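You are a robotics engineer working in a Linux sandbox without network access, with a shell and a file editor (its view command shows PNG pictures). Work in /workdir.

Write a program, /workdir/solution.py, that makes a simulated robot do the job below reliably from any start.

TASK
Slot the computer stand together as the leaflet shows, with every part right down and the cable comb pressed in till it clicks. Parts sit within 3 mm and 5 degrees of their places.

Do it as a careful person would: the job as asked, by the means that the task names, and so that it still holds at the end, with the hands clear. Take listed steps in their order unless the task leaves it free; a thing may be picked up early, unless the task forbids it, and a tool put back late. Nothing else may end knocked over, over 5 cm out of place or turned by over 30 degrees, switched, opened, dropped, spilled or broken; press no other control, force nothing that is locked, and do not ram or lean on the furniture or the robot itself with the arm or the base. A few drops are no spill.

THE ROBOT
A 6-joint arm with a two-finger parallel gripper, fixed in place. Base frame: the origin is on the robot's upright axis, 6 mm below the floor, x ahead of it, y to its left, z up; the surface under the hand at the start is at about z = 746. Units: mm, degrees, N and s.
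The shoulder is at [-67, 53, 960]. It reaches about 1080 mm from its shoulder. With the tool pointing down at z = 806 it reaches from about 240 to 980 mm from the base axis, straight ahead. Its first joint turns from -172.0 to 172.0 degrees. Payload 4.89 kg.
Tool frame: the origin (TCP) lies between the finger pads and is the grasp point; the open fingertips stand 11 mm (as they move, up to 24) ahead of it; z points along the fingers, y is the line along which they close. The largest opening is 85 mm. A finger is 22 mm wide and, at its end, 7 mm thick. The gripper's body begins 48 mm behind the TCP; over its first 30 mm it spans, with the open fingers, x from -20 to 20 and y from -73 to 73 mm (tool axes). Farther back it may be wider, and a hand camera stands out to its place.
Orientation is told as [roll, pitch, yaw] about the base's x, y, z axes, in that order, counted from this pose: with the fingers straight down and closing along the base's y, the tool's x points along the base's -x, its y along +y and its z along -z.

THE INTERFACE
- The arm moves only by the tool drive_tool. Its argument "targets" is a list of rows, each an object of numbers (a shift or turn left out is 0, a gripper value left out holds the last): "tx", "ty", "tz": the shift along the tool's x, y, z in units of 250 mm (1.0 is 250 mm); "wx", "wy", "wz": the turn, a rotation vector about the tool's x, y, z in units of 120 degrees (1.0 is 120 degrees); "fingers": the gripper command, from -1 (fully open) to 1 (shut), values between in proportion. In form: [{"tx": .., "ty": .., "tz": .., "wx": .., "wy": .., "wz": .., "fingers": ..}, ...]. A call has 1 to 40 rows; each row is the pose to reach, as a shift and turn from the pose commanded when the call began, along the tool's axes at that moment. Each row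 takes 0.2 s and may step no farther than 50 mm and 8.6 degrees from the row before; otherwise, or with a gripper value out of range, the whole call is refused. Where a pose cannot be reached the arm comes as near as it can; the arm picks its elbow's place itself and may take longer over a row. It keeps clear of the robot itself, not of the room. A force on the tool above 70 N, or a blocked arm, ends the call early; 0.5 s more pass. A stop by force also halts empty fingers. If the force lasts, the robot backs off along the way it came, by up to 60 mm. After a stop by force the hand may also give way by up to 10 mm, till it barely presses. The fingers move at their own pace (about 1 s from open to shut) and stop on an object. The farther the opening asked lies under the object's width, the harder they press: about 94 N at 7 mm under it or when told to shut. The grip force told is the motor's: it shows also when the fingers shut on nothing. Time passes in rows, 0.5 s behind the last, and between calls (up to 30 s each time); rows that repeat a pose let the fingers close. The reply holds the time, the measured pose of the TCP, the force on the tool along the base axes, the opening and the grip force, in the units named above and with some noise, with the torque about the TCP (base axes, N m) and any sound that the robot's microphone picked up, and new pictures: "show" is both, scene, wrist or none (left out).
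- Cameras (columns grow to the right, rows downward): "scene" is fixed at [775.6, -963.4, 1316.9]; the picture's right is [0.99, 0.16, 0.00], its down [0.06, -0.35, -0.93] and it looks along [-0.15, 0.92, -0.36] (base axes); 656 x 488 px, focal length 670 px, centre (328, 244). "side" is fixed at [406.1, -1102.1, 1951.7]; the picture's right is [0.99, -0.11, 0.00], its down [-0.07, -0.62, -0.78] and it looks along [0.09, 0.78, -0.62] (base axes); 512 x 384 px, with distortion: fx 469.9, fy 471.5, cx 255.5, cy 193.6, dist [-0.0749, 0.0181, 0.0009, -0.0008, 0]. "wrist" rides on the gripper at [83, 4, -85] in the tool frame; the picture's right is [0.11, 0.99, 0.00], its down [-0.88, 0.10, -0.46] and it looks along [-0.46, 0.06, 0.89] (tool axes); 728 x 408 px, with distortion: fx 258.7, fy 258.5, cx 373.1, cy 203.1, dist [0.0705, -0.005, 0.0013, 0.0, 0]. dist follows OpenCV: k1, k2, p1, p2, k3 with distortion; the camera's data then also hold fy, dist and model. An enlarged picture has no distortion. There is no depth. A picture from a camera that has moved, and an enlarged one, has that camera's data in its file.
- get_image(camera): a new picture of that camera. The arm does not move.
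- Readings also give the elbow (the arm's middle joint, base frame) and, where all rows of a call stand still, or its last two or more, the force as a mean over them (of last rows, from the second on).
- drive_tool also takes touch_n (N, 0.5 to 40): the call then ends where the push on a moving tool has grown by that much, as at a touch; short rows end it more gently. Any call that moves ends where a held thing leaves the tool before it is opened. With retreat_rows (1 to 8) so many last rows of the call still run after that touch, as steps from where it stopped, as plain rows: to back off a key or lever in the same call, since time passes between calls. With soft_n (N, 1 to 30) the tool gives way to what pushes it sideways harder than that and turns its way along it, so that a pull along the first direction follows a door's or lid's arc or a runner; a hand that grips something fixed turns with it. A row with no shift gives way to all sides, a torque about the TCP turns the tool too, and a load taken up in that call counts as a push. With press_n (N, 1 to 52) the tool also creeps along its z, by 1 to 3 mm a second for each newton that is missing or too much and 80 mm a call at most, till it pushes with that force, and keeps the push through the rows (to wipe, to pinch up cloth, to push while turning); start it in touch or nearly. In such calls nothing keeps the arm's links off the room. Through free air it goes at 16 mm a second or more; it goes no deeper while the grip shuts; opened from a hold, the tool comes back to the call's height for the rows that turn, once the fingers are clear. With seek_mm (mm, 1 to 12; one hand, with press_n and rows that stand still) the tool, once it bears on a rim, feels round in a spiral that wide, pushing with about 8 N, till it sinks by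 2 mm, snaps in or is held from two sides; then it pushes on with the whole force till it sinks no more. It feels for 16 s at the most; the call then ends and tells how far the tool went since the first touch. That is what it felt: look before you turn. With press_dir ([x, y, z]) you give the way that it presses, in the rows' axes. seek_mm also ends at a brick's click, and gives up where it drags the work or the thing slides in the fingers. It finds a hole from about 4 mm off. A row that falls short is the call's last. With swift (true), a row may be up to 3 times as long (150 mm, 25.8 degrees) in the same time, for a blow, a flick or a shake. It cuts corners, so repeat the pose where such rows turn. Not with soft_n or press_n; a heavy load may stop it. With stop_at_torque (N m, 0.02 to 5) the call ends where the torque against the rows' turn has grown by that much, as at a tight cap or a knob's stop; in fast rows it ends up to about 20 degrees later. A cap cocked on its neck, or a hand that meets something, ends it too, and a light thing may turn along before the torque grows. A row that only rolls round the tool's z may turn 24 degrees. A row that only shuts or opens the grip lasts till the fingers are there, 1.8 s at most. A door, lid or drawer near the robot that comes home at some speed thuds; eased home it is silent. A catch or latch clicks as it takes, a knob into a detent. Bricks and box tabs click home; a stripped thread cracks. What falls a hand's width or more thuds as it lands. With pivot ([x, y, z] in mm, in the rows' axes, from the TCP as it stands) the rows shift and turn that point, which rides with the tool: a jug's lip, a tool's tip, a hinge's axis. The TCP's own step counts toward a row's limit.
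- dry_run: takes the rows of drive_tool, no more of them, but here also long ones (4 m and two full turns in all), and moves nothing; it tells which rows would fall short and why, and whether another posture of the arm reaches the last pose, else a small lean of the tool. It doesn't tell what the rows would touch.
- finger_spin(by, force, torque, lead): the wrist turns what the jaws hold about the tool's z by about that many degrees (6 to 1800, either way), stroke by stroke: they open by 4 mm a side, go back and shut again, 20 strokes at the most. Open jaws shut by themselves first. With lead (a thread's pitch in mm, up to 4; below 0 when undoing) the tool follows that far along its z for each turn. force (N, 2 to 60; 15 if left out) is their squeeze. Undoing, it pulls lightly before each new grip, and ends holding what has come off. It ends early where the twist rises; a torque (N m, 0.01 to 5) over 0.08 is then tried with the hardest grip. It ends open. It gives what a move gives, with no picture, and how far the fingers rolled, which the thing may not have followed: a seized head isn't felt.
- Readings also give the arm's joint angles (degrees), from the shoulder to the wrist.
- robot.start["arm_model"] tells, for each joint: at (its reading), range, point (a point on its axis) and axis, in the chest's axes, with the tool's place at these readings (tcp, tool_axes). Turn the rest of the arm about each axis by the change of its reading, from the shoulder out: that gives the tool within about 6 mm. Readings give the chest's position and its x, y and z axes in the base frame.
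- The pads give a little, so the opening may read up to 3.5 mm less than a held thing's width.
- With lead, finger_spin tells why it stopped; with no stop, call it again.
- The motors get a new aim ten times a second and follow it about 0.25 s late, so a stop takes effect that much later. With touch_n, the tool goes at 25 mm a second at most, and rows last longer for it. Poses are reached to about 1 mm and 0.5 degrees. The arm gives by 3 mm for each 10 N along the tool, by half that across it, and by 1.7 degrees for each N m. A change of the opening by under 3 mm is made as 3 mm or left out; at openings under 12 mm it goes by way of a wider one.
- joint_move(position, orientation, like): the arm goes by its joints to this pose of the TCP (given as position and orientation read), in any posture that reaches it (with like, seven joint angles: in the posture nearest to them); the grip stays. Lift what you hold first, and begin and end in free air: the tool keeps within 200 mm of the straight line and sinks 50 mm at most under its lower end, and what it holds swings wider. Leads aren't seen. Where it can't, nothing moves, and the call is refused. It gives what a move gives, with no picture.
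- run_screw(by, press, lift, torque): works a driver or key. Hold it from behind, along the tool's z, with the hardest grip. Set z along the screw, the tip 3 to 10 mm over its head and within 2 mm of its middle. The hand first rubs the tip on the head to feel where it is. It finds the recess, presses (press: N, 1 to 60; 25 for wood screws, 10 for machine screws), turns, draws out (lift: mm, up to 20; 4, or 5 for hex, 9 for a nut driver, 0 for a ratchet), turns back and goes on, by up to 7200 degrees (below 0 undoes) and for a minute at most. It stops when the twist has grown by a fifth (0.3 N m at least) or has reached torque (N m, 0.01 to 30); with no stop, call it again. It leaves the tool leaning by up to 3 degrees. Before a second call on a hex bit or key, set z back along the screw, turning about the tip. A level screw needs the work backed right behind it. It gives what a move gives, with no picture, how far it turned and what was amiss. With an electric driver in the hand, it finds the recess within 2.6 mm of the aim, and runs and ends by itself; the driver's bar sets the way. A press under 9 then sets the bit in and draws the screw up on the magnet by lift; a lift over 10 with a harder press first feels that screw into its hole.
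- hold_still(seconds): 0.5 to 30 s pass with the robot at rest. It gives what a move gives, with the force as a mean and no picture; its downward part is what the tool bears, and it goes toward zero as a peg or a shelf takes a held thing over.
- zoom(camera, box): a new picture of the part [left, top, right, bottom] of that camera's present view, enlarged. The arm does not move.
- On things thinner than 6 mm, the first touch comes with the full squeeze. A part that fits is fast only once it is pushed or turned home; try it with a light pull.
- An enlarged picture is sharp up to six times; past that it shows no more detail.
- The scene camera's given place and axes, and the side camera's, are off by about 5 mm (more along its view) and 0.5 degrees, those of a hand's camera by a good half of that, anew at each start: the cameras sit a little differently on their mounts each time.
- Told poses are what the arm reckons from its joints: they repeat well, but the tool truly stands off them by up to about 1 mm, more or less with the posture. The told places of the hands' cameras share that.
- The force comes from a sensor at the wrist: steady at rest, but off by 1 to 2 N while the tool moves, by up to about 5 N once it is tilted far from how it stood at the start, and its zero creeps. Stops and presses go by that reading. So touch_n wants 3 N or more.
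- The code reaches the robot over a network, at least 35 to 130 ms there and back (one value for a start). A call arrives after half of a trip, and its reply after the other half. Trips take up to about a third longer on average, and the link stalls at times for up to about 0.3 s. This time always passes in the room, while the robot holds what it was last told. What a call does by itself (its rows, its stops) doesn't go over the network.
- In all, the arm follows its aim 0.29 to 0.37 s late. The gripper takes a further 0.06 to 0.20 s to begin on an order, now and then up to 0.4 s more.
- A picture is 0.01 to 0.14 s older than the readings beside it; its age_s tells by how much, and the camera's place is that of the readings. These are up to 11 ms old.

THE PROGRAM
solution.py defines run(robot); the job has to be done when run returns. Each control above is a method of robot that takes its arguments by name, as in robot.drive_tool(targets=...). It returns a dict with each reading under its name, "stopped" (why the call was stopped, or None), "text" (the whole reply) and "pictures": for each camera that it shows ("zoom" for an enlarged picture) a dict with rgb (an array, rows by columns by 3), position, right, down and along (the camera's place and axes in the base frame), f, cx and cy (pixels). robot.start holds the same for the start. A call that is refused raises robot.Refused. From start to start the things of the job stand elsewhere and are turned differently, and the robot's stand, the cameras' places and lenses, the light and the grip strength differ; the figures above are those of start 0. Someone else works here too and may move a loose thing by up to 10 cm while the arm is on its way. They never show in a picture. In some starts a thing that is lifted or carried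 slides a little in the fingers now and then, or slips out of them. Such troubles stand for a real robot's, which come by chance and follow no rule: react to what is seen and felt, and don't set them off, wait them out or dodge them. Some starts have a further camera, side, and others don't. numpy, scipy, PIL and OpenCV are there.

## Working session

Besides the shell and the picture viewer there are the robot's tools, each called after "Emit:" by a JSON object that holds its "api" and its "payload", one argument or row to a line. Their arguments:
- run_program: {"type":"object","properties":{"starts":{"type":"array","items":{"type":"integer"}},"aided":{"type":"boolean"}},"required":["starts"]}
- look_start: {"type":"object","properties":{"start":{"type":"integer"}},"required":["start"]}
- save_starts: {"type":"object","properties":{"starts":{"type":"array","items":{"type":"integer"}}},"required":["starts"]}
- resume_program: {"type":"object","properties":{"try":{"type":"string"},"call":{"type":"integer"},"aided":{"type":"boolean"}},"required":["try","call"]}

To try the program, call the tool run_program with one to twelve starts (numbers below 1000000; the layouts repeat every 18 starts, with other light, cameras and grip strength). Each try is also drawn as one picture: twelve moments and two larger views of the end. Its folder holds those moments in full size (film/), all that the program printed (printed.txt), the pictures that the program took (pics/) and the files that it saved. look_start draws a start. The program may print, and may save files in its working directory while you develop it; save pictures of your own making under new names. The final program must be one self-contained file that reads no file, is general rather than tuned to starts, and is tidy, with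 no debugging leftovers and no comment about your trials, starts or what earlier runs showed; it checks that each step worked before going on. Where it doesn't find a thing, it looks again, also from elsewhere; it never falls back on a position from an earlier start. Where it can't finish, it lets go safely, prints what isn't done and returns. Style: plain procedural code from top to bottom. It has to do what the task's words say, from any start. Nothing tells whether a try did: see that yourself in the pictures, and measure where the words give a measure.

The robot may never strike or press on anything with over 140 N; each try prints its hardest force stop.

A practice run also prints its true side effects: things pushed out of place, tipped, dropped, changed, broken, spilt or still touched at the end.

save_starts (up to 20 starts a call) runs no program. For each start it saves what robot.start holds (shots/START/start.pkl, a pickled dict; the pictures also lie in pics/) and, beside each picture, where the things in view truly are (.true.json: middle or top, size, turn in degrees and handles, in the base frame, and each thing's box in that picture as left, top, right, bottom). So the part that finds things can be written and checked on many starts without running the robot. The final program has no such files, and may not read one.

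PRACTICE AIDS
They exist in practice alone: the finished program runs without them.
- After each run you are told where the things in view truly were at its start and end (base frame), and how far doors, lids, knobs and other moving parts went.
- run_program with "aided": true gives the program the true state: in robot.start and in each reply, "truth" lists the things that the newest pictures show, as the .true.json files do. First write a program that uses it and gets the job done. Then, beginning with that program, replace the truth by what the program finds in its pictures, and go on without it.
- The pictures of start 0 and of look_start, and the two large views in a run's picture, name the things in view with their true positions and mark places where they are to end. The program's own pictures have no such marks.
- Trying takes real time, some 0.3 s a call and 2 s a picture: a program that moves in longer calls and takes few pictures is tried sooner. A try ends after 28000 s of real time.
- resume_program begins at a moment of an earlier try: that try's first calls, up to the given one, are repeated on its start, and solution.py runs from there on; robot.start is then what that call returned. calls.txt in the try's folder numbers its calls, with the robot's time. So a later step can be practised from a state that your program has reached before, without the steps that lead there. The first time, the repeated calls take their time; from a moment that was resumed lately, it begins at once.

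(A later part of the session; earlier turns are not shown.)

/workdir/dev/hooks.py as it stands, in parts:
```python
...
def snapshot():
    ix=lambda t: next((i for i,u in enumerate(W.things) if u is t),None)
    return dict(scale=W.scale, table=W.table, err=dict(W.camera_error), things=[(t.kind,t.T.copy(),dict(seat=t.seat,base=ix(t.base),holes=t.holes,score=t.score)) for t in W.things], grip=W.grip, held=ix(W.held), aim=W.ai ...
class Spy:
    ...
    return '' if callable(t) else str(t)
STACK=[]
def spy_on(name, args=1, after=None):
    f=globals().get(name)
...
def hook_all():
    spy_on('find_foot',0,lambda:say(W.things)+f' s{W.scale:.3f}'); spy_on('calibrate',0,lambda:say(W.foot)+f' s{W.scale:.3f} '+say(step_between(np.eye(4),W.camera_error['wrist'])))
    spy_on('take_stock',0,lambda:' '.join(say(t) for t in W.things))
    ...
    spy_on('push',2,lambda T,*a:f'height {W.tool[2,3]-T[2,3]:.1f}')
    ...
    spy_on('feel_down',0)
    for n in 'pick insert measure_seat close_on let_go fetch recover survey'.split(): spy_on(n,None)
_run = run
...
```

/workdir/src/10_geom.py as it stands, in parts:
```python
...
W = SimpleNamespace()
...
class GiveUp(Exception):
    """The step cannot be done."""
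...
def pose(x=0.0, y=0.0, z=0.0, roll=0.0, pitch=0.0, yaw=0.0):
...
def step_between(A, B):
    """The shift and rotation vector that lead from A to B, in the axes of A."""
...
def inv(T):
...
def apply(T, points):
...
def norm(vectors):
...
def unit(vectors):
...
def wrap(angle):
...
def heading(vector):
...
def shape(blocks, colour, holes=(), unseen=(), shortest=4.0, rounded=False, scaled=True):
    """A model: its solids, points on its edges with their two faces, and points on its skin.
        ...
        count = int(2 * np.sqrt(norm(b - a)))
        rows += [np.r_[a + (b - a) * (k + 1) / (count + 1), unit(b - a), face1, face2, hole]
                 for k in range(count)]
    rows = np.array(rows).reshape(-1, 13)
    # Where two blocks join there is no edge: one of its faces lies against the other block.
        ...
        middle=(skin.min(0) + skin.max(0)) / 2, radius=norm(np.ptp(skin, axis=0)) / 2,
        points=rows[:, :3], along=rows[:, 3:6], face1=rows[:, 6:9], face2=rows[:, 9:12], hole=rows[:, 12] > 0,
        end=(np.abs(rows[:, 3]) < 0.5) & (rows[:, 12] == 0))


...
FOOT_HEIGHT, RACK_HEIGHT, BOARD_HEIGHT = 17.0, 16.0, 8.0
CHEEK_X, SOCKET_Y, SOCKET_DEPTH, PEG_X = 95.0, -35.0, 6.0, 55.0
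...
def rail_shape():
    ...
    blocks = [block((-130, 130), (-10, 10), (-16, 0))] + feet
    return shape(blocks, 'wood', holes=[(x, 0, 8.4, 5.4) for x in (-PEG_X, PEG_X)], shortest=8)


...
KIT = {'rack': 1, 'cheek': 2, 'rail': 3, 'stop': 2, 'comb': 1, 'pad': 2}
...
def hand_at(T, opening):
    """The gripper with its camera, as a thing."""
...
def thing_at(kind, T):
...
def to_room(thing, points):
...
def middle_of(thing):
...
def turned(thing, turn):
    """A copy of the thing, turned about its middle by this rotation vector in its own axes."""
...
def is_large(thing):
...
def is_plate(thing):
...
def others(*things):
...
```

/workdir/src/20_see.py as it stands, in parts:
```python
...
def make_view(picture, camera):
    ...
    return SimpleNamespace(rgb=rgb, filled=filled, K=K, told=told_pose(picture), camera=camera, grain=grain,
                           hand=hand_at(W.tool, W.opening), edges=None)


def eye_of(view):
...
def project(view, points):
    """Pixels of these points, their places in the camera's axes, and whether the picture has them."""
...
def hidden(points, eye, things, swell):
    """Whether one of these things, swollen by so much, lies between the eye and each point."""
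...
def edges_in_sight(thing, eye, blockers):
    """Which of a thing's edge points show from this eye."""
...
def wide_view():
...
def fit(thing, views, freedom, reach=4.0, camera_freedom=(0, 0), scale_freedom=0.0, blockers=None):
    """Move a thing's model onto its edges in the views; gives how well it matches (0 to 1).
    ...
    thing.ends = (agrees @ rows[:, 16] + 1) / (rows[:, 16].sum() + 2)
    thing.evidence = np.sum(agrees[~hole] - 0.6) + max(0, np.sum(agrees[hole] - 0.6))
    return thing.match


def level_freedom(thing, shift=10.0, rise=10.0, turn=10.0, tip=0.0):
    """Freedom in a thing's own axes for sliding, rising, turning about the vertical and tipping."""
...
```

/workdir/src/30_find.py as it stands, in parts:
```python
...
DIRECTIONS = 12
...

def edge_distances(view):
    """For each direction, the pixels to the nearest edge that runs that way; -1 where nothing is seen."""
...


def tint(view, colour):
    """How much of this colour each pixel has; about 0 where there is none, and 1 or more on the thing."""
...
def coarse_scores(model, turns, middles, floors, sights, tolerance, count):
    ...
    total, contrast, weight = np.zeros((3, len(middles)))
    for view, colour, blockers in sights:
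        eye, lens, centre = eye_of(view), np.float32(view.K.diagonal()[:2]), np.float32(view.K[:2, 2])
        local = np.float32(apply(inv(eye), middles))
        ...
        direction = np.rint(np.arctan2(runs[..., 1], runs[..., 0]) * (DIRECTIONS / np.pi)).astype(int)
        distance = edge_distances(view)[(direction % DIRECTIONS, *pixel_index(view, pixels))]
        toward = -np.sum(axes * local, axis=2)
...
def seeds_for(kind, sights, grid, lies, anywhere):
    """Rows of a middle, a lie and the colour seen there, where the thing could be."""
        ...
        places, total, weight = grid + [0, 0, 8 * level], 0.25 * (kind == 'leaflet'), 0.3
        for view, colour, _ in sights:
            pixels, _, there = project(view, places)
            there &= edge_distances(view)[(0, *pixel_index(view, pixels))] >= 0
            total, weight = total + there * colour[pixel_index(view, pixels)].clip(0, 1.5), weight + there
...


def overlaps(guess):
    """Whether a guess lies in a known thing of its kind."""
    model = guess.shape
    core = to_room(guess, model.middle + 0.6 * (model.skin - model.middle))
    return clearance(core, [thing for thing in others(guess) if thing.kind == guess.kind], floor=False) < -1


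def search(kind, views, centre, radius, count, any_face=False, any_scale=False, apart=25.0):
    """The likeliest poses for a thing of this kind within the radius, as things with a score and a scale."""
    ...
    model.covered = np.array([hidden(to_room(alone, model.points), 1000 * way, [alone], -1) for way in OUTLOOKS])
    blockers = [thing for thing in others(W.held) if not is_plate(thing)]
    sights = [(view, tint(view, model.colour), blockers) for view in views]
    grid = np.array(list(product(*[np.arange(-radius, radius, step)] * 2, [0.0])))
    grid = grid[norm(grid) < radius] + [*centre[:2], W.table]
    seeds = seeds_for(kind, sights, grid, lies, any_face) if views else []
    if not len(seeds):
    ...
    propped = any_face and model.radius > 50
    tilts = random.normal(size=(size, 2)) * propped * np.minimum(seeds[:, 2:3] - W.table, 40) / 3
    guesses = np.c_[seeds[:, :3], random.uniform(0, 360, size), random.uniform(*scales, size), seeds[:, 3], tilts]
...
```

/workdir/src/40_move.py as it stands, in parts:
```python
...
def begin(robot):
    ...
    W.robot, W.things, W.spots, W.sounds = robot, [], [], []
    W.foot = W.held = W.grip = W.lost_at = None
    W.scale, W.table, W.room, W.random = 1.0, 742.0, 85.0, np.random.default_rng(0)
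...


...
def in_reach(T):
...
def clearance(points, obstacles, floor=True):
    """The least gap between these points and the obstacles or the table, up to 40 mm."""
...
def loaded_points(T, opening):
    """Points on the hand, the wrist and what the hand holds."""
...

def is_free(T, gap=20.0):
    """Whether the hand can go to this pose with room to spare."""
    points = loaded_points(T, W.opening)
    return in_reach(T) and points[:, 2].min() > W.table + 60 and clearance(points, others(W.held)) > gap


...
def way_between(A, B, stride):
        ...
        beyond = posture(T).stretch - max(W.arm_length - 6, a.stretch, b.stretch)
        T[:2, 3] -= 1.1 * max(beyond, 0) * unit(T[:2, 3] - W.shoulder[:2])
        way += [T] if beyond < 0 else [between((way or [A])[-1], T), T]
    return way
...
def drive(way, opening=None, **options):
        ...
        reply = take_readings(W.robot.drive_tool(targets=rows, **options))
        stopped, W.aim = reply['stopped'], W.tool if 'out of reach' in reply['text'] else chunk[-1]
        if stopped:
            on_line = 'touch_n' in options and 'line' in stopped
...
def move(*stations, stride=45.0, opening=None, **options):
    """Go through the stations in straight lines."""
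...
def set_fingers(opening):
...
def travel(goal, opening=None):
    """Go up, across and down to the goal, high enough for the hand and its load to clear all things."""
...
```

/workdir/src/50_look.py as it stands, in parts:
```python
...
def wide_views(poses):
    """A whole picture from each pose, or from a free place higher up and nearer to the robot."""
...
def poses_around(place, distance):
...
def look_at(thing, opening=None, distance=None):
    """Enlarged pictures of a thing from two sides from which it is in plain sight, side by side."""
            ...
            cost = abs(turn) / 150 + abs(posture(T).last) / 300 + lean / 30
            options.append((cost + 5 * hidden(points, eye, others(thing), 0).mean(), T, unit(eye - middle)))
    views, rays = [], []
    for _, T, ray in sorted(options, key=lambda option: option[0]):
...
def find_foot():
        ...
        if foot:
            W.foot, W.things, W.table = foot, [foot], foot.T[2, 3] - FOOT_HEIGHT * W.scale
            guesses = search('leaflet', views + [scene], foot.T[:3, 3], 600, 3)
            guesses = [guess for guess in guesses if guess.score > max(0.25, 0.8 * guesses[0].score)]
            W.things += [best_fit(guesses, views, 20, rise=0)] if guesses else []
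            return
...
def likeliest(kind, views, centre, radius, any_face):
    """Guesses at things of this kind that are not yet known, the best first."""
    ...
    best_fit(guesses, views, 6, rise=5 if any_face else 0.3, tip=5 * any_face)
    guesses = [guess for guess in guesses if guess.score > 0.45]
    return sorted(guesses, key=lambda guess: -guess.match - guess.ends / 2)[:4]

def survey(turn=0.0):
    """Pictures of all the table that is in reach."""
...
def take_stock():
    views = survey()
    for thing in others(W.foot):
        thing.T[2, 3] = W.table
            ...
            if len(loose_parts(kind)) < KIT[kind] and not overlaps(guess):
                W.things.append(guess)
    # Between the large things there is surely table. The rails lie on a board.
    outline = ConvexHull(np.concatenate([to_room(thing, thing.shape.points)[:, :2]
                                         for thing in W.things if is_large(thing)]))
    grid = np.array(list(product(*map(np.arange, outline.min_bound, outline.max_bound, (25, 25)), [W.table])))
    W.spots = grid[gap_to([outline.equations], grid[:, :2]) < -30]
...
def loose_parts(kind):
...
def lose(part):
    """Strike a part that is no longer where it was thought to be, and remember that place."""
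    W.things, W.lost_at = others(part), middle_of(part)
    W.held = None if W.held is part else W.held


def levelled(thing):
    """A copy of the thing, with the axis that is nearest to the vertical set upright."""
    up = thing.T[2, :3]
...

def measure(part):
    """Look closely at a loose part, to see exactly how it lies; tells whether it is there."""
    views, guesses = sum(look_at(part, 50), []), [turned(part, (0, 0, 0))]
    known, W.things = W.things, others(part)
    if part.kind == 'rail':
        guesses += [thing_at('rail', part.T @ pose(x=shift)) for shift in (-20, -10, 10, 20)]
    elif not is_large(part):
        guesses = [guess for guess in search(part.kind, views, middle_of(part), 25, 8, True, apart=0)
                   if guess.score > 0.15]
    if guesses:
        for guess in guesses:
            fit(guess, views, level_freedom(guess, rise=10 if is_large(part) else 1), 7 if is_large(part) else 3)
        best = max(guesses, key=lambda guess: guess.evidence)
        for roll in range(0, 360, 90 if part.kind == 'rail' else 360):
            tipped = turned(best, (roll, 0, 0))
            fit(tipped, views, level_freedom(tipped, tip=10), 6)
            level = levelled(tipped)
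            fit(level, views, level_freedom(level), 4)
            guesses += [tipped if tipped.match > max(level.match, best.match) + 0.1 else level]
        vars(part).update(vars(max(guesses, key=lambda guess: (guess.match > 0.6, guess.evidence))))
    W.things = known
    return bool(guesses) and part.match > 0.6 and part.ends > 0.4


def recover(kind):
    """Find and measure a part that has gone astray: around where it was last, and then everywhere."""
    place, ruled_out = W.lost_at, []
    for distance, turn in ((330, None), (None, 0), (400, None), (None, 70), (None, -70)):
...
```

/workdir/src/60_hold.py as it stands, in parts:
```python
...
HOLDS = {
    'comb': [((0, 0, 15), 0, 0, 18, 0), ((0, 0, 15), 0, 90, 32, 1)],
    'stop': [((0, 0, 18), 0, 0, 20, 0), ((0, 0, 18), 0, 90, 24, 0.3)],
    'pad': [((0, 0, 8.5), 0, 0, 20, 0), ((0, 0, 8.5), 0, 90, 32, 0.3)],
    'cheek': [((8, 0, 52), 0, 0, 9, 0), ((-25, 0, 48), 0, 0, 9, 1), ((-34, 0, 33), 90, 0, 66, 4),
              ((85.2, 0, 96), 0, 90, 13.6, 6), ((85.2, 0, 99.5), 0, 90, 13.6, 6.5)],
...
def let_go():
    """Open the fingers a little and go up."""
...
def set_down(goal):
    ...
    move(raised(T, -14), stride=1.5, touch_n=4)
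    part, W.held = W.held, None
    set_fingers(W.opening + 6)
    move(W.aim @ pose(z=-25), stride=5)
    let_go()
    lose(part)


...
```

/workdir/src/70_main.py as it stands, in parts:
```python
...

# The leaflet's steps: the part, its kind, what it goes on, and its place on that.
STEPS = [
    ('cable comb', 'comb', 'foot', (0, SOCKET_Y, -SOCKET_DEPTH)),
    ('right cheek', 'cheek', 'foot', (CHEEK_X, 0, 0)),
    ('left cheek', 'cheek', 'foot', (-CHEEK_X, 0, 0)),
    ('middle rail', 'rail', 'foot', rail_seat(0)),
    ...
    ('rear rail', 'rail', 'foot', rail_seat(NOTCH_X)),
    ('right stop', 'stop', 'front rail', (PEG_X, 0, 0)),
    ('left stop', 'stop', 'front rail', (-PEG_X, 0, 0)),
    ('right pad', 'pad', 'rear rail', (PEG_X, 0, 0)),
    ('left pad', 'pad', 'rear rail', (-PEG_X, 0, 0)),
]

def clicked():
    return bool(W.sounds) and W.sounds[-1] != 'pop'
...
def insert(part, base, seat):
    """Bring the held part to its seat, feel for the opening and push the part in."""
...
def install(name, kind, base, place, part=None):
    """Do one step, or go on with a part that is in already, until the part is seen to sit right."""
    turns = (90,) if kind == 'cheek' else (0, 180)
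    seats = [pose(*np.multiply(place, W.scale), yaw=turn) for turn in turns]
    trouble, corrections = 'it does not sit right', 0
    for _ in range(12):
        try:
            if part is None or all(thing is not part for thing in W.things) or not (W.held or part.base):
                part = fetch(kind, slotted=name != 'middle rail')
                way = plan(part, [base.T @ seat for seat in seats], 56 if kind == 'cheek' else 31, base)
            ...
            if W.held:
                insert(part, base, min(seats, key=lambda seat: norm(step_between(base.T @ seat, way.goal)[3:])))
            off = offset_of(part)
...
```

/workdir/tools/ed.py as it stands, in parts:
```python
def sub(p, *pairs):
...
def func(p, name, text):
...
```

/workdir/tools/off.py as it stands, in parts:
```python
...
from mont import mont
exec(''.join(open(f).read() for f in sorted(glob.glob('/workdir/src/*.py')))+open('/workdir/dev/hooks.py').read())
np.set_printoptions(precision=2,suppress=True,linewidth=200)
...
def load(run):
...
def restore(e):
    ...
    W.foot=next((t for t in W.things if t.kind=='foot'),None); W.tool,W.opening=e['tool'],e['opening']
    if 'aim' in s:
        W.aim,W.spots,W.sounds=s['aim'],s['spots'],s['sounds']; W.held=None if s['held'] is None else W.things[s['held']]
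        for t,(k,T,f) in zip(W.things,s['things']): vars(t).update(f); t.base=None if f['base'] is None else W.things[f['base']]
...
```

```bash
cd /workdir && cp -r src src_ctx3 && cat tools/ed.py tools/b.sh tools/final.sh tools/t_drop.py tools/t_meas.py
```

```text
def sub(p, *pairs):
    p='/workdir/src/'+p; s=open(p).read()
    for a,b in zip(pairs[::2],pairs[1::2]):
        assert s.count(a)==1, (s.count(a), a)
        s=s.replace(a,b)
    open(p,'w').write(s)
def func(p, name, text):
    import re
    p='/workdir/src/'+p; s=open(p).read()
    m=re.search(r'^def '+name+r'\(.*?(?=\n\n\n|\Z)', s, re.S|re.M); assert m, name
    open(p,'w').write(s[:m.start()]+text.strip('\n')+s[m.end():] if text else s[:m.start()]+s[m.end()+3:])
cd /workdir && cat src/*.py dev/hooks.py $1 > solution.py && python3 -m py_compile solution.py && (python3 -m pyflakes solution.py 2>/dev/null; true)
cd /workdir && cat src/*.py > solution.py && python3 -m py_compile solution.py && wc -l solution.py
exec(open('/workdir/tools/off.py').read())
LAY=pickle.load(open('tools/layouts.pkl','rb')); load('runs/020_start14'); rng=np.random.default_rng(1); N=int(sys.argv[2]); T0=0; tot={}
for k,(things,W.scale,W.table,_) in sorted(LAY.items()):
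    W.things=[thing_at(a,T) for a,T,n in things]; W.spots=[]
    src=open('/workdir/src/50_look.py').read(); import textwrap; exec(textwrap.dedent(src[src.index('    # Between the large'):src.index('def loose_parts')]))
    W.foot=[t for t in W.things if t.kind=='foot'][0]; placed={'foot':W.foot}; out=f'{k}:'
    for name,kind,base,place in STEPS:
        c=[t for t in W.things if t.kind==kind and t.seat is None]
        if not c: continue
        part=c[0]; base=placed[base]; home=middle_of(part); sole=to_room(part,part.shape.skin)[:,2].min()
        seats=[pose(*np.multiply(place,W.scale),yaw=turn) for turn in ((90,) if kind=='cheek' else (0,180))]
        if kind in sys.argv[1]:
            out+=' '
            for _ in range(N):
                for _ in range(500):
                    R=[T for T in rests_of(part.shape) if apply(T,part.shape.middle)[2]<25]; r=R[rng.integers(len(R))].copy(); r[:3,3]*=W.scale
                    p=home+rng.uniform()*((base.T@seats[0])[:3,3]-home)+rng.normal(size=3)*40
                    part.T=pose(*p[:2],W.table+(17*W.scale if plate_gaps([p])[0]<0 else 0),yaw=rng.uniform(0,360))@r
                    if clearance(to_room(part,part.shape.skin),others(part))>-0.5: break
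                res='x'
                for it in range(5):
                    t0=time.time()
                    if plan(part,[base.T@s for s in seats],56 if kind=='cheek' else 31,base): res=str(it); break
                    way=plan(part,resting_places(part)+(rolling_places(part) if kind=='rail' else []),64); T0=max(T0,time.time()-t0)
                    if not way: res='N' if it==0 else 'n'; break
                    part.T=raised(way.goal,-3)
                    if kind=='rail':
                        a=np.degrees(np.arctan2(part.T[2,1],part.T[2,2])); z=to_room(part,part.shape.skin)[:,2].min()
                        part.T=part.T@pose(roll=90*round(a/90)-a); part.T=raised(part.T,z-to_room(part,part.shape.skin)[:,2].min())
                out+=res; tot[res]=tot.get(res,0)+1
        part.seat=seats[0]; part.T=base.T@seats[0]; placed[name]=part
    print(out,end='  ',flush=True)
print(tot,'max time',T0)
exec(open('/workdir/tools/off.py').read())
for run in sys.argv[1:]:
    L=load(run); groups=[]
    for i,e in enumerate(L):
        if e['tag'] in('stop','pad','comb') or e['tag'].endswith('/measure'):
            if i and L[i-1]['tag']==e['tag'] and len(groups[-1])<2: groups[-1].append(e)
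            else: groups.append([e])
    out=run[9:]
    for g in groups:
        restore(g[0]); vs=[V(e) for e in g]
        tr=true_things(g[-1]['truth'])
        if not tr or g[0]['pic']['f']<1000: continue
        u=min(tr,key=lambda t:norm(project(vs[-1],middle_of(t)[None])[0][0]-np.array(vs[-1].rgb.shape[1::-1])/2)+99*(t.shape.radius>50)); k=u.kind
        if u.shape.radius>50: continue
        W.things=[t for t in W.things if t.kind!=k or norm(middle_of(t)-middle_of(u))>15]
        t0=time.time(); f=search(k,vs,middle_of(u)+[4,-5,0],25,8,True,apart=0)
        for i,t in enumerate(f): t.i=i; fit(t,vs,level_freedom(t,rise=1.0),3)
        f.sort(key=lambda t:-t.match-.3*t.score)
        out+=f' |{k}'
        for t in f[:2]: out+=f' [#{t.i} {t.score:.2f} m{t.match:.2f} d{norm(middle_of(t)-middle_of(u)):.0f} l{lean_of(t.T):.0f}]'
    print(out,flush=True)
```

```bash
cd /workdir && python3 - <<'E'
exec(open('/workdir/tools/off.py').read())
LAY=pickle.load(open('tools/layouts.pkl','rb')); load('runs/020_start14')
for k,(things,W.scale,W.table,_) in sorted(LAY.items()):
    T=[thing_at(a,T) for a,T,n in things]; f=[t for t in T if t.kind=='foot'][0]; b=heading(f.T[:3,3]); F=inv(pose(*f.T[:3,3],yaw=b))
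    P=np.array([apply(F,middle_of(t)) for t in T if t.kind not in('leaflet','foot')]); l=[t for t in T if t.kind=='leaflet']
    print(k,f'r{norm(f.T[:2,3]):.0f} b{b:.0f} yaw{wrap(heading(f.T[:3,1])-b):.0f}',P[:,:2].min(0).round(),P[:,:2].max(0).round(),round(norm(P[:,:2]).max()),apply(F,l[0].T[:3,3])[:2].round() if l else '',end=' | ' if k%2==0 else '\n')
E
```

```text
0 r719 b20 yaw7 [-233. -320.] [113. 399.] 415 [189.  22.] | 1 r738 b35 yaw-18 [-174. -337.] [196. 376.] 378 [219. -54.]
2 r730 b36 yaw-168 [-237. -336.] [  2. 442.] 502 [144.  61.] | 3 r685 b37 yaw5 [-218. -334.] [132. 391.] 405 [175.  57.]
4 r742 b31 yaw-13 [-173. -354.] [133. 340.] 365 [219. -19.] | 5 r690 b20 yaw-79 [-186. -308.] [175. 450.] 453 [260.  79.]
6 r821 b56 yaw100 [-197. -321.] [  7. 375.] 379 [165.  69.] | 7 r757 b32 yaw-3 [-133. -338.] [ 76. 468.] 485 [186.  84.]
8 r691 b30 yaw2 [-199. -372.] [ 30. 343.] 374 [190.  32.] | 9 r814 b38 yaw33 [-184. -328.] [113. 461.] 496 [217.  92.]
10 r674 b50 yaw-9 [-152. -344.] [ 39. 374.] 376 [174.  41.] | 11 r799 b21 yaw103 [-222. -319.] [174. 408.] 427 [184.  28.]
12 r652 b27 yaw98 [-228. -323.] [105. 378.] 386 [235.  76.] | 13 r728 b33 yaw25 [-179. -379.] [-17. 473.] 474 [174.  32.]
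14 r668 b45 yaw9 [-229. -410.] [129. 367.] 410 [175.  -3.] | 15 r785 b29 yaw18 [-200. -321.] [ 32. 372.] 395 [160.  62.]
17 r766 b42 yaw121 [-156. -358.] [ 91. 377.] 377 [182. -31.]
```

```bash
cd /workdir && python3 - <<'E'
exec(open('tools/ed.py').read())
sub('10_geom.py',
"""        rows += [np.r_[a + (b - a) * (k + 1) / (count + 1), unit(b - a), face1, face2, hole]
                 for k in range(count)]
    rows = np.array(rows).reshape(-1, 13)""",
"""        span = (b - a) / (count + 1)
        rows += [np.r_[a + span * (k + 1), span, face1, face2, hole] for k in range(count)]
    rows = np.array(rows).reshape(-1, 13)""",
"""        points=rows[:, :3], along=rows[:, 3:6], face1=rows[:, 6:9], face2=rows[:, 9:12], hole=rows[:, 12] > 0,
        end=(np.abs(rows[:, 3]) < 0.5) & (rows[:, 12] == 0))""",
"""        points=rows[:, :3], span=rows[:, 3:6], along=unit(rows[:, 3:6]), face1=rows[:, 6:9], face2=rows[:, 9:12],
        hole=rows[:, 12] > 0, end=(np.abs(rows[:, 3]) < 0.5) & (rows[:, 12] == 0))""",
"for x in (-PEG_X, PEG_X)], shortest=8)", "for x in (-PEG_X, PEG_X)], shortest=5.5)")
func('30_find.py','edge_distances','''
def edge_maps(rgb, grain, gain=125):
    """For each direction, where the picture has an edge that runs that way."""
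    level = np.log(rgb + 15 + 10 * grain)
    dx, dy = (cv2.Sobel(level, cv2.CV_32F, k, 1 - k, scale=gain) for k in (1, 0))
    edges = cv2.Canny(dx.astype(np.int16), dy.astype(np.int16), 22, 40, L2gradient=True) > 0
    rise = np.arctan2(2 * np.sum(dx * dy, axis=2), np.sum(dx * dx - dy * dy, axis=2)) / 2
    return np.uint8([edges & (np.abs(np.cos(rise - k * np.pi / DIRECTIONS)) < 0.27) for k in range(DIRECTIONS)])


def silhouette(view, things):
    """The pixels on and just around these things."""
    mask = np.zeros_like(view.filled)
    for thing in things:
        for hull in thing.shape.hulls:
            pixels, local, _ = project(view, to_room(thing, hull.points))
            if local[:, 2].max() > 20:
                outline = cv2.convexHull(pixels.astype(np.int32))
                cv2.drawContours(cv2.fillConvexPoly(mask, outline, 1), [outline], 0, 1, 7)
    return mask > 0


def sight_of(view, colour):
    """What a view shows of things not yet known: how much of their colour each pixel has, and for each
    direction the pixels to the nearest edge that runs that way (-1 where nothing is seen).

    Edges of known things do not count, nor does what an earlier view from the same place showed already.
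    """
    edges, shade, known = edge_maps(view.rgb, view.grain), tint(view, colour), np.zeros_like(view.filled)
    for thing in others(W.held):
        shown = edges_in_sight(thing, eye_of(view)[:3, 3], others(thing))
        (a, _, there), (b, _, _) = (project(view, to_room(thing, (thing.shape.points + side * thing.shape.span)[shown]))
                                    for side in (-0.6, 0.6))
        cv2.polylines(known, list(np.int32(np.stack([a, b], axis=1)[there] + 0.5)), False, 1, 2)
    edges[:, known > 0] = 0
    if view.earlier:
        ground = apply(view.hand.T, list(product((-200, 50), (-200, 200), [view.hand.T[2, 3] - W.table])))
        warp = cv2.getPerspectiveTransform(*(np.float32(project(each, ground)[0]) for each in (view.earlier, view)))
        old = cv2.warpPerspective(view.earlier.rgb, warp, known.shape[::-1], borderMode=cv2.BORDER_REPLICATE)
        edges[np.array([cv2.dilate(each, np.ones((3, 3))) for each in edge_maps(old, view.grain, 190)]) > 0] = 0
        ratio = np.log((view.rgb + 20) / (old + 20))
        ratio -= np.median(ratio[::4, ::4], axis=(0, 1))
        light = ratio.mean(2)
        change = 12 * norm(ratio - light[..., None]) + 5 * np.maximum(light, -0.2 - light).clip(0) - 0.4
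        shade = cv2.erode(change, np.ones((3, 3))).clip(0, 1) * shade
    seen = (view.filled > 0) & ~silhouette(view, [view.hand])
    distances = [np.where(seen, cv2.distanceTransform(1 - each, cv2.DIST_L2, 3), -1) for each in edges]
    return view, shade, np.array(distances, np.float16)
''')
sub('30_find.py',
"""    for view, colour, blockers in sights:
        eye, lens""","""    blockers = [thing for thing in others(W.held) if not is_plate(thing)]
    for view, colour, distances in sights:
        eye, lens""",
"distance = edge_distances(view)[(direction","distance = distances[(direction",
"for view, colour, _ in sights:","for view, colour, distances in sights:",
"there &= edge_distances(view)[(0,","there &= distances[(0,",
"""    blockers = [thing for thing in others(W.held) if not is_plate(thing)]
    sights = [(view, tint(view, model.colour), blockers) for view in views]
""","""    sights = [sight_of(view, model.colour) for view in views]
""",
"""    grid = grid[norm(grid) < radius] + [*centre[:2], W.table]
    seeds = seeds_for(kind, sights, grid, lies, any_face) if views else []""",
"""    grid = grid[norm(grid) < radius] + [*centre[:2], W.table]
    seeds = seeds_for(kind, sights, grid[in_zone(grid)], lies, any_face) if views else []""",
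"np.minimum(seeds[:, 2:3] - W.table, 40) / 3","np.minimum(seeds[:, 2:3] - W.table, 60) / 3")
sub('20_see.py',"hand=hand_at(W.tool, W.opening), edges=None)","hand=hand_at(W.tool, W.opening), earlier=None)")
sub('40_move.py',
"W.foot = W.held = W.grip = W.lost_at = None","W.foot = W.zone = W.held = W.grip = W.lost_at = None",
'''def is_free(T, gap=20.0):
    """Whether the hand can go to this pose with room to spare."""
    points = loaded_points(T, W.opening)
    return in_reach(T) and''','''def in_zone(places):
    """Whether places lie over the work area, which stretches to the left and right of the foot."""
    if W.zone is None:
        return np.ones(np.shape(places)[:-1], bool)
    local = apply(inv(W.zone), places)[..., :2] / (380, 580)
    return np.sum(local ** 4, axis=-1) < 1


def is_free(T, gap=20.0):
    """Whether the hand can go to this pose with room to spare."""
    points = loaded_points(T, W.opening)
    return in_reach(T) and in_zone(T[:3, 3]) and''',
"""        stopped, W.aim = reply['stopped'], W.tool if 'out of reach' in reply['text'] else chunk[-1]
        if stopped:""","""        W.aim = W.tool if 'out of reach' in reply['text'] else chunk[-1]
        stopped = reply['stopped'] or ('out of reach' if norm(step_between(W.aim, chunk[-1])) > 4 else None)
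        if stopped:""",
"""        T[:2, 3] -= 1.1 * max(beyond, 0) * unit(T[:2, 3] - W.shoulder[:2])
        way += [T] if beyond < 0 else""","""        within = min(420, norm(A[:2, 3]), norm(B[:2, 3])) - norm(T[:2, 3]) - 1
        T[:2, 3] += (max(within, 0) - 1.1 * max(beyond, 0)) * unit(T[:2, 3] - W.shoulder[:2])
        way += [T] if max(beyond, within) <= 0 else""")
sub('50_look.py',
"""foot.T[2, 3] - FOOT_HEIGHT * W.scale
            guesses = search('leaflet', views + [scene], foot.T[:3, 3], 600, 3)
""","""foot.T[2, 3] - FOOT_HEIGHT * W.scale
            guesses = search('leaflet', views + [scene], foot.T[:3, 3], 600, 3)
            W.zone = pose(*foot.T[:3, 3], yaw=heading(foot.T[:3, 3]))
""")
E
grep -n "W.spots\|W.room" src/*.py | head -20
```

```text
src/40_move.py:14:    W.robot, W.things, W.spots, W.sounds = robot, [], [], []
src/40_move.py:16:    W.scale, W.table, W.room, W.random = 1.0, 742.0, 85.0, np.random.default_rng(0)
src/50_look.py:164:    W.spots = grid[gap_to([outline.equations], grid[:, :2]) < -30]
src/50_look.py:166:        W.spots[np.all(np.abs(to_model(rail, W.spots)) < (130, 60, 99), axis=1), 2] = W.table + BOARD_HEIGHT
src/60_hold.py:95:    W.room = way.opening
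src/60_hold.py:132:    set_fingers(max(W.room, W.opening))
src/60_hold.py:143:    spots, beside = np.array(W.spots), [thing for thing in others(part) if not is_plate(thing)]
src/60_hold.py:196:        if crowding(W.held, place @ inv(W.grip), W.opening, W.room) < np.inf:
src/70_main.py:174:    T, W.room = goal @ way.G, way.opening
```

```bash
cd /workdir && python3 - <<'E'
exec(open('tools/ed.py').read())
func('40_move.py','in_zone','''
def in_zone(places, depth=380, width=580):
    """Whether places lie over the work area, which stretches to the left and right of the foot."""
    if W.zone is None:
        return np.ones(np.shape(places)[:-1], bool)
    return np.sum((apply(inv(W.zone), places)[..., :2] / (depth, width)) ** 4, axis=-1) < 1
''')
func('40_move.py','is_free','''
def is_free(T, gap=20.0):
    """Whether the hand can go to this pose with room to spare."""
    points = loaded_points(T, W.opening)
    return (in_reach(T) and in_zone(T[:3, 3], 800, 530) and points[:, 2].min() > W.table + 60
            and clearance(points, others(W.held)) > gap)
''')
sub('40_move.py',"W.robot, W.things, W.spots, W.sounds = robot, [], [], []","W.robot, W.things, W.spots, W.sounds, W.survey = robot, [], [], [], []")
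sub('20_see.py',
"""    thing.evidence = np.sum(agrees[~hole] - 0.6) + max(0, np.sum(agrees[hole] - 0.6))
""","""    # A tilted pose needs more proof than a level one. A rail's ends and notches tell the most.
    doubt = 0.6 + 0.08 * (np.abs(thing.T[2, :3]).max() < 0.9999) - 0.3 * rows[:, 16] * (thing.kind == 'rail')
    thing.evidence = np.sum((agrees - doubt)[~hole]) + max(0, np.sum(agrees[hole] - 0.35))
""")
sub('50_look.py',
"""            options.append((cost + 5 * hidden(points, eye, others(thing), 0).mean(), T, unit(eye - middle)))
""","""            ray = unit((eye - middle) @ thing.T[:3, :3] * [0.3 if thing.kind == 'rail' else 1, 1, 1])
            options.append((cost + 5 * hidden(points, eye, others(thing), 0).mean(), T, ray))
""",
"""    return sorted(guesses, key=lambda guess: -guess.match - guess.ends / 2)[:4]""",
"""    return sorted(guesses, key=lambda guess: -guess.score - guess.match / 3 - guess.ends / 2 * (kind == 'rail'))[:4]""",
"""    views = survey()
    for thing in others(W.foot):""","""    views = W.survey = survey()
    for thing in others(W.foot):""",
"""                W.things.append(guess)
    # Between the large""","""                W.things.append(guess)
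    # The pictures are kept, with the parts painted out, to tell later what has changed.
    for view in views:
        view.rgb[silhouette(view, [thing for thing in W.things if thing.kind in HOLDS])] = 255, 0, 255
    # Between the large""")
func('30_find.py','overlaps','''
def overlaps(guess):
    """Whether a guess lies in the table or in a known thing of its kind."""
    model = guess.shape
    core = to_room(guess, model.middle + 0.6 * (model.skin - model.middle))
    return clearance(core, [thing for thing in others(guess) if thing.kind == guess.kind]) < -1
''')
func('50_look.py','measure','''
def measure(part):
    """Look closely at a loose part, to see exactly how it lies; tells whether it is there."""
    views, large = sum(look_at(part, 50), []), is_large(part)
    known, W.things = W.things, others(part)
    if large:
        shifts = range(-30, 31, 10) if part.kind == 'rail' else [0]
        guesses = [thing_at(part.kind, part.T @ pose(x=shift)) for shift in shifts]
    else:
        guesses = search(part.kind, views, middle_of(part), 25, 8, True, apart=0)
        guesses = [guess for guess in guesses if guess.score > 0.15]
    for guess in guesses:
        tip = 3 * (np.abs(guess.T[2, :3]).max() < 0.9999)
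        fit(guess, views, level_freedom(guess, rise=10 if large else 1, tip=tip * large), 7 if large else 3)
    if guesses:
        best = max(guesses, key=lambda guess: guess.evidence)
        for roll in range(0, 360, 90 if part.kind == 'rail' else 360):
            guesses.append(turned(best, (roll, 0, 0)))
            fit(guesses[-1], views, level_freedom(guesses[-1], tip=10), 6)
            guesses.append(levelled(guesses[-1]))
            fit(guesses[-1], views, level_freedom(guesses[-1]), 4)
    guesses = [guess for guess in guesses if guess.match > 0.6 and guess.ends > 0.4 and not overlaps(guess)]
    W.things = known
    if guesses:
        vars(part).update(vars(max(guesses, key=lambda guess: guess.evidence)))
    return bool(guesses)
''')
func('50_look.py','recover','''
def second_views(place=None):
    """New pictures from where the first survey took its own: all, or those that show this place."""
    views = []
    for earlier in W.survey:
        _, local, there = project(earlier, np.zeros(3) if place is None else np.r_[place[:2], W.table])
        if place is None or there and norm(local) < 650:
            travel(earlier.hand.T, 85)
            views.append(wide_view())
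            views[-1].earlier = earlier
    return views


def searches(place):
    """Ever wider searches for a lost part: pictures, with the middle and the radius of what they cover."""
    if place is not None:
        yield second_views(place), place, 240
        yield wide_views(poses_around(place, 330)), place, 240
    yield second_views(), W.zone[:3, 3], 700
    for turn in (70, -70):
        yield survey(turn), W.zone[:3, 3], 700


def confirm(guess, checked):
    """Add a guess to the known things if a close look bears it out; no place is checked more than twice."""
    if sum(norm(middle_of(guess) - middle) < 15 for middle in checked) >= 2:
        return False
    checked.append(middle_of(guess))
    if not measure(guess):
        return False
    W.things.append(guess)
    return True


def is_complete(kind):
    return sum(thing.kind == kind for thing in W.things) >= KIT[kind]


def recover(kind):
    """Find the parts of this kind that have gone astray, and those that a falling one may have hit."""
    place, W.lost_at, checked = W.lost_at, None, []
    if place is not None:
        W.things = others(*[part for part in loose_parts(kind)
                            if norm((middle_of(part) - place)[:2]) < 1.3 * part.shape.radius])
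    for views, centre, radius in searches(place):
        while any(confirm(guess, checked) for guess in likeliest(kind, views, centre, radius, True)):
            if is_complete(kind):
                return
''')
func('50_look.py','fetch','''
def fetch(kind, plain):
    """Find and measure a loose part. The nearest to the foot comes first: it may be in the way."""
    for _ in range(4):
        if not is_complete(kind):
            recover(kind)
        if not loose_parts(kind):
            break
        for part in sorted(loose_parts(kind), key=lambda part: (
                plain and part.holes > 0.35, norm(middle_of(part) - W.foot.T[:3, 3]))):
            if not measure(part):
                lose(part)
                break
            if not (plain and part.holes > 0.35):
                return part
        else:
            W.things = others(*loose_parts(kind))
    raise GiveUp('it was not found')
''')
sub('70_main.py',"fetch(kind, slotted=name != 'middle rail')","fetch(kind, plain=name == 'middle rail')")
E
sed -i "s/'pick insert measure_seat close_on let_go fetch recover survey'/'pick insert measure_seat close_on let_go fetch recover survey second_views'/" dev/hooks.py
sed -i "s/CHANCE=.*/CHANCE=dict(comb=0.2,cheek=0.6,rail=0.7,stop=0.5,pad=0.5)/" dev/drop.py
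(python3 tools/t_stock.py runs/021_start{1,11,17,9} > /tmp/a.txt 2>&1 &  python3 tools/t_stock.py runs/022_start{5,7,10,13} > /tmp/b.txt 2>&1; wait); cat /tmp/a.txt /tmp/b.txt
```

```text
start1 |ra 76/64/61/35 x 55/28/13/-41@700 |ch 62/54/55/-65 x 30/20/15/-508@321 |ra 63/52/50/26 x 55/39/18/-88@335 |st 53 x  |co 48 x  |pa 39 x 
start11 |ra 84/77/76/101 x 56/47/71/-76@346 |ch 67/69/67/90 x 42/27/18/-290@383 |ra 79/75/73/274 x 63/57/28/65@199 |st 56 x  |co 57 x  |pa 32 x 
start17 |ra 74/53/60/-52 x 53/28/23/-255@285 |ch 65/53/44/-75 x 31/21/15/-435@326 |ra 60/40/36/-52 x 46/36/16/-125@217 |st 53 x  |co 43 x  |pa 35 x 
start9 |ra 77/48/50/-96 x 49/32/43/-213@285 |ch 62/54/45/-51 x 32/21/17/-371@374 |ra 73/54/45/104 x 53/44/19/-50@207 |st 59 x  |co 50 x  |pa 44 x 
start5 |ra 81/69/65/68 x 64/61/86/3@684 |ch 52/61/61/10 x 36/25/18/-418@339 |ra 77/66/62/304 x 62/56/31/66@201 |st 56 x  |co 51 x  |pa 35 x 
start7 |ra 79/65/62/44 x 46/34/50/-176@313 |ch 62/62/59/27 x 34/28/33/-357@350 |ra 56/47/57/-21 x 51/49/21/-2@248 |st 53 x  |co 54 x  |pa 44 x 
start10 |ra 75/64/52/35 x 62/49/20/-14@684 |ch 68/65/63/57 x 31/21/16/-505@326 |ra 67/69/71/269 x 57/58/53/29@639 |st 67 x  |co 56 x  |pa 33 x 
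start13 |ra 82/63/58/19 x 59/51/76/-15@442 |ch 67/54/57/-63 x 45/35/22/-214@332 |ra 67/49/45/57 x 55/37/10/-134@333 |st 51 x  |co 44 x  |pa 44 x 
```

```bash
cd /workdir && python3 - <<'E'
exec(open('tools/ed.py').read())
sub('50_look.py',"if guess.score > 0.45]","if guess.score + guess.match / 3 > 0.5]")
sub('60_hold.py',"""    part, W.held = W.held, None
    set_fingers(W.opening + 6)
    move(W.aim @ pose(z=-25), stride=5)
    let_go()
    lose(part)
""","""    W.held = None
    set_fingers(W.opening + 6)
    move(W.aim @ pose(z=-25), stride=5)
    let_go()
""")
sub('70_main.py',
"""# The leaflet's steps: the part, its kind, what it goes on, and its place on that.""",
"""# The leaflet's steps: the part, its kind, what it goes on, and its place on that, to the left or right.""",
"""    ('right cheek', 'cheek', 'foot', (CHEEK_X, 0, 0)),
    ('left cheek', 'cheek', 'foot', (-CHEEK_X, 0, 0)),""","""    ('first cheek', 'cheek', 'foot', (CHEEK_X, 0, 0)),
    ('second cheek', 'cheek', 'foot', (CHEEK_X, 0, 0)),""",
"""    ('right stop', 'stop', 'front rail', (PEG_X, 0, 0)),
    ('left stop', 'stop', 'front rail', (-PEG_X, 0, 0)),
    ('right pad', 'pad', 'rear rail', (PEG_X, 0, 0)),
    ('left pad', 'pad', 'rear rail', (-PEG_X, 0, 0)),""","""    ('first stop', 'stop', 'front rail', (PEG_X, 0, 0)),
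    ('second stop', 'stop', 'front rail', (PEG_X, 0, 0)),
    ('first pad', 'pad', 'rear rail', (PEG_X, 0, 0)),
    ('second pad', 'pad', 'rear rail', (PEG_X, 0, 0)),""",
"""    turns = (90,) if kind == 'cheek' else (0, 180)
    seats = [pose(*np.multiply(place, W.scale), yaw=turn) for turn in turns]
    trouble, corrections = 'it does not sit right', 0
""","""    seats, trouble, corrections = free_seats(kind, base, place), 'it does not sit right', 0
""",
"insert(part, base, min(seats, key=lambda seat: norm(step_between(base.T @ seat, way.goal)[3:])))","insert(part, base, seats[way.index])",
"""def clicked():""",'''def free_seats(kind, base, place):
    """The poses on the base that are still open to a part. A cheek has its low end to the front."""
    x, y, z = np.multiply(place, W.scale)
    seats = [pose(side, y, z, yaw=turn) for side in {x, -x} for turn in ((90,) if kind == 'cheek' else (0, 180))]
    taken = [thing.seat for thing in W.things if thing.base is base]
    return [seat for seat in seats if all(norm((seat - other)[:3, 3]) > 1 for other in taken)]


def clicked():''')
E
python3 - <<'E'
import re
p='/workdir/dev/hooks.py'; s=open(p).read()
s=s.replace("spots=list(W.spots), sounds=list(W.sounds))","spots=list(W.spots), sounds=list(W.sounds), zone=W.zone, lost=LOST[0])")
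s=s.replace("STACK=[]\n","STACK=[]; LOST=[None]; _lose=lose\ndef lose(part):\n    _lose(part); LOST[0]=(part.kind,W.lost_at)\n")
open(p,'w').write(s)
p='/workdir/tools/off.py'; s=open(p).read()
s=s.replace("    if 'aim' in s:\n","    W.zone=s.get('zone')\n    if 'aim' in s:\n")
open(p,'w').write(s)
E
sh tools/b.sh dev/drop.py
```

```text
(no output)
```

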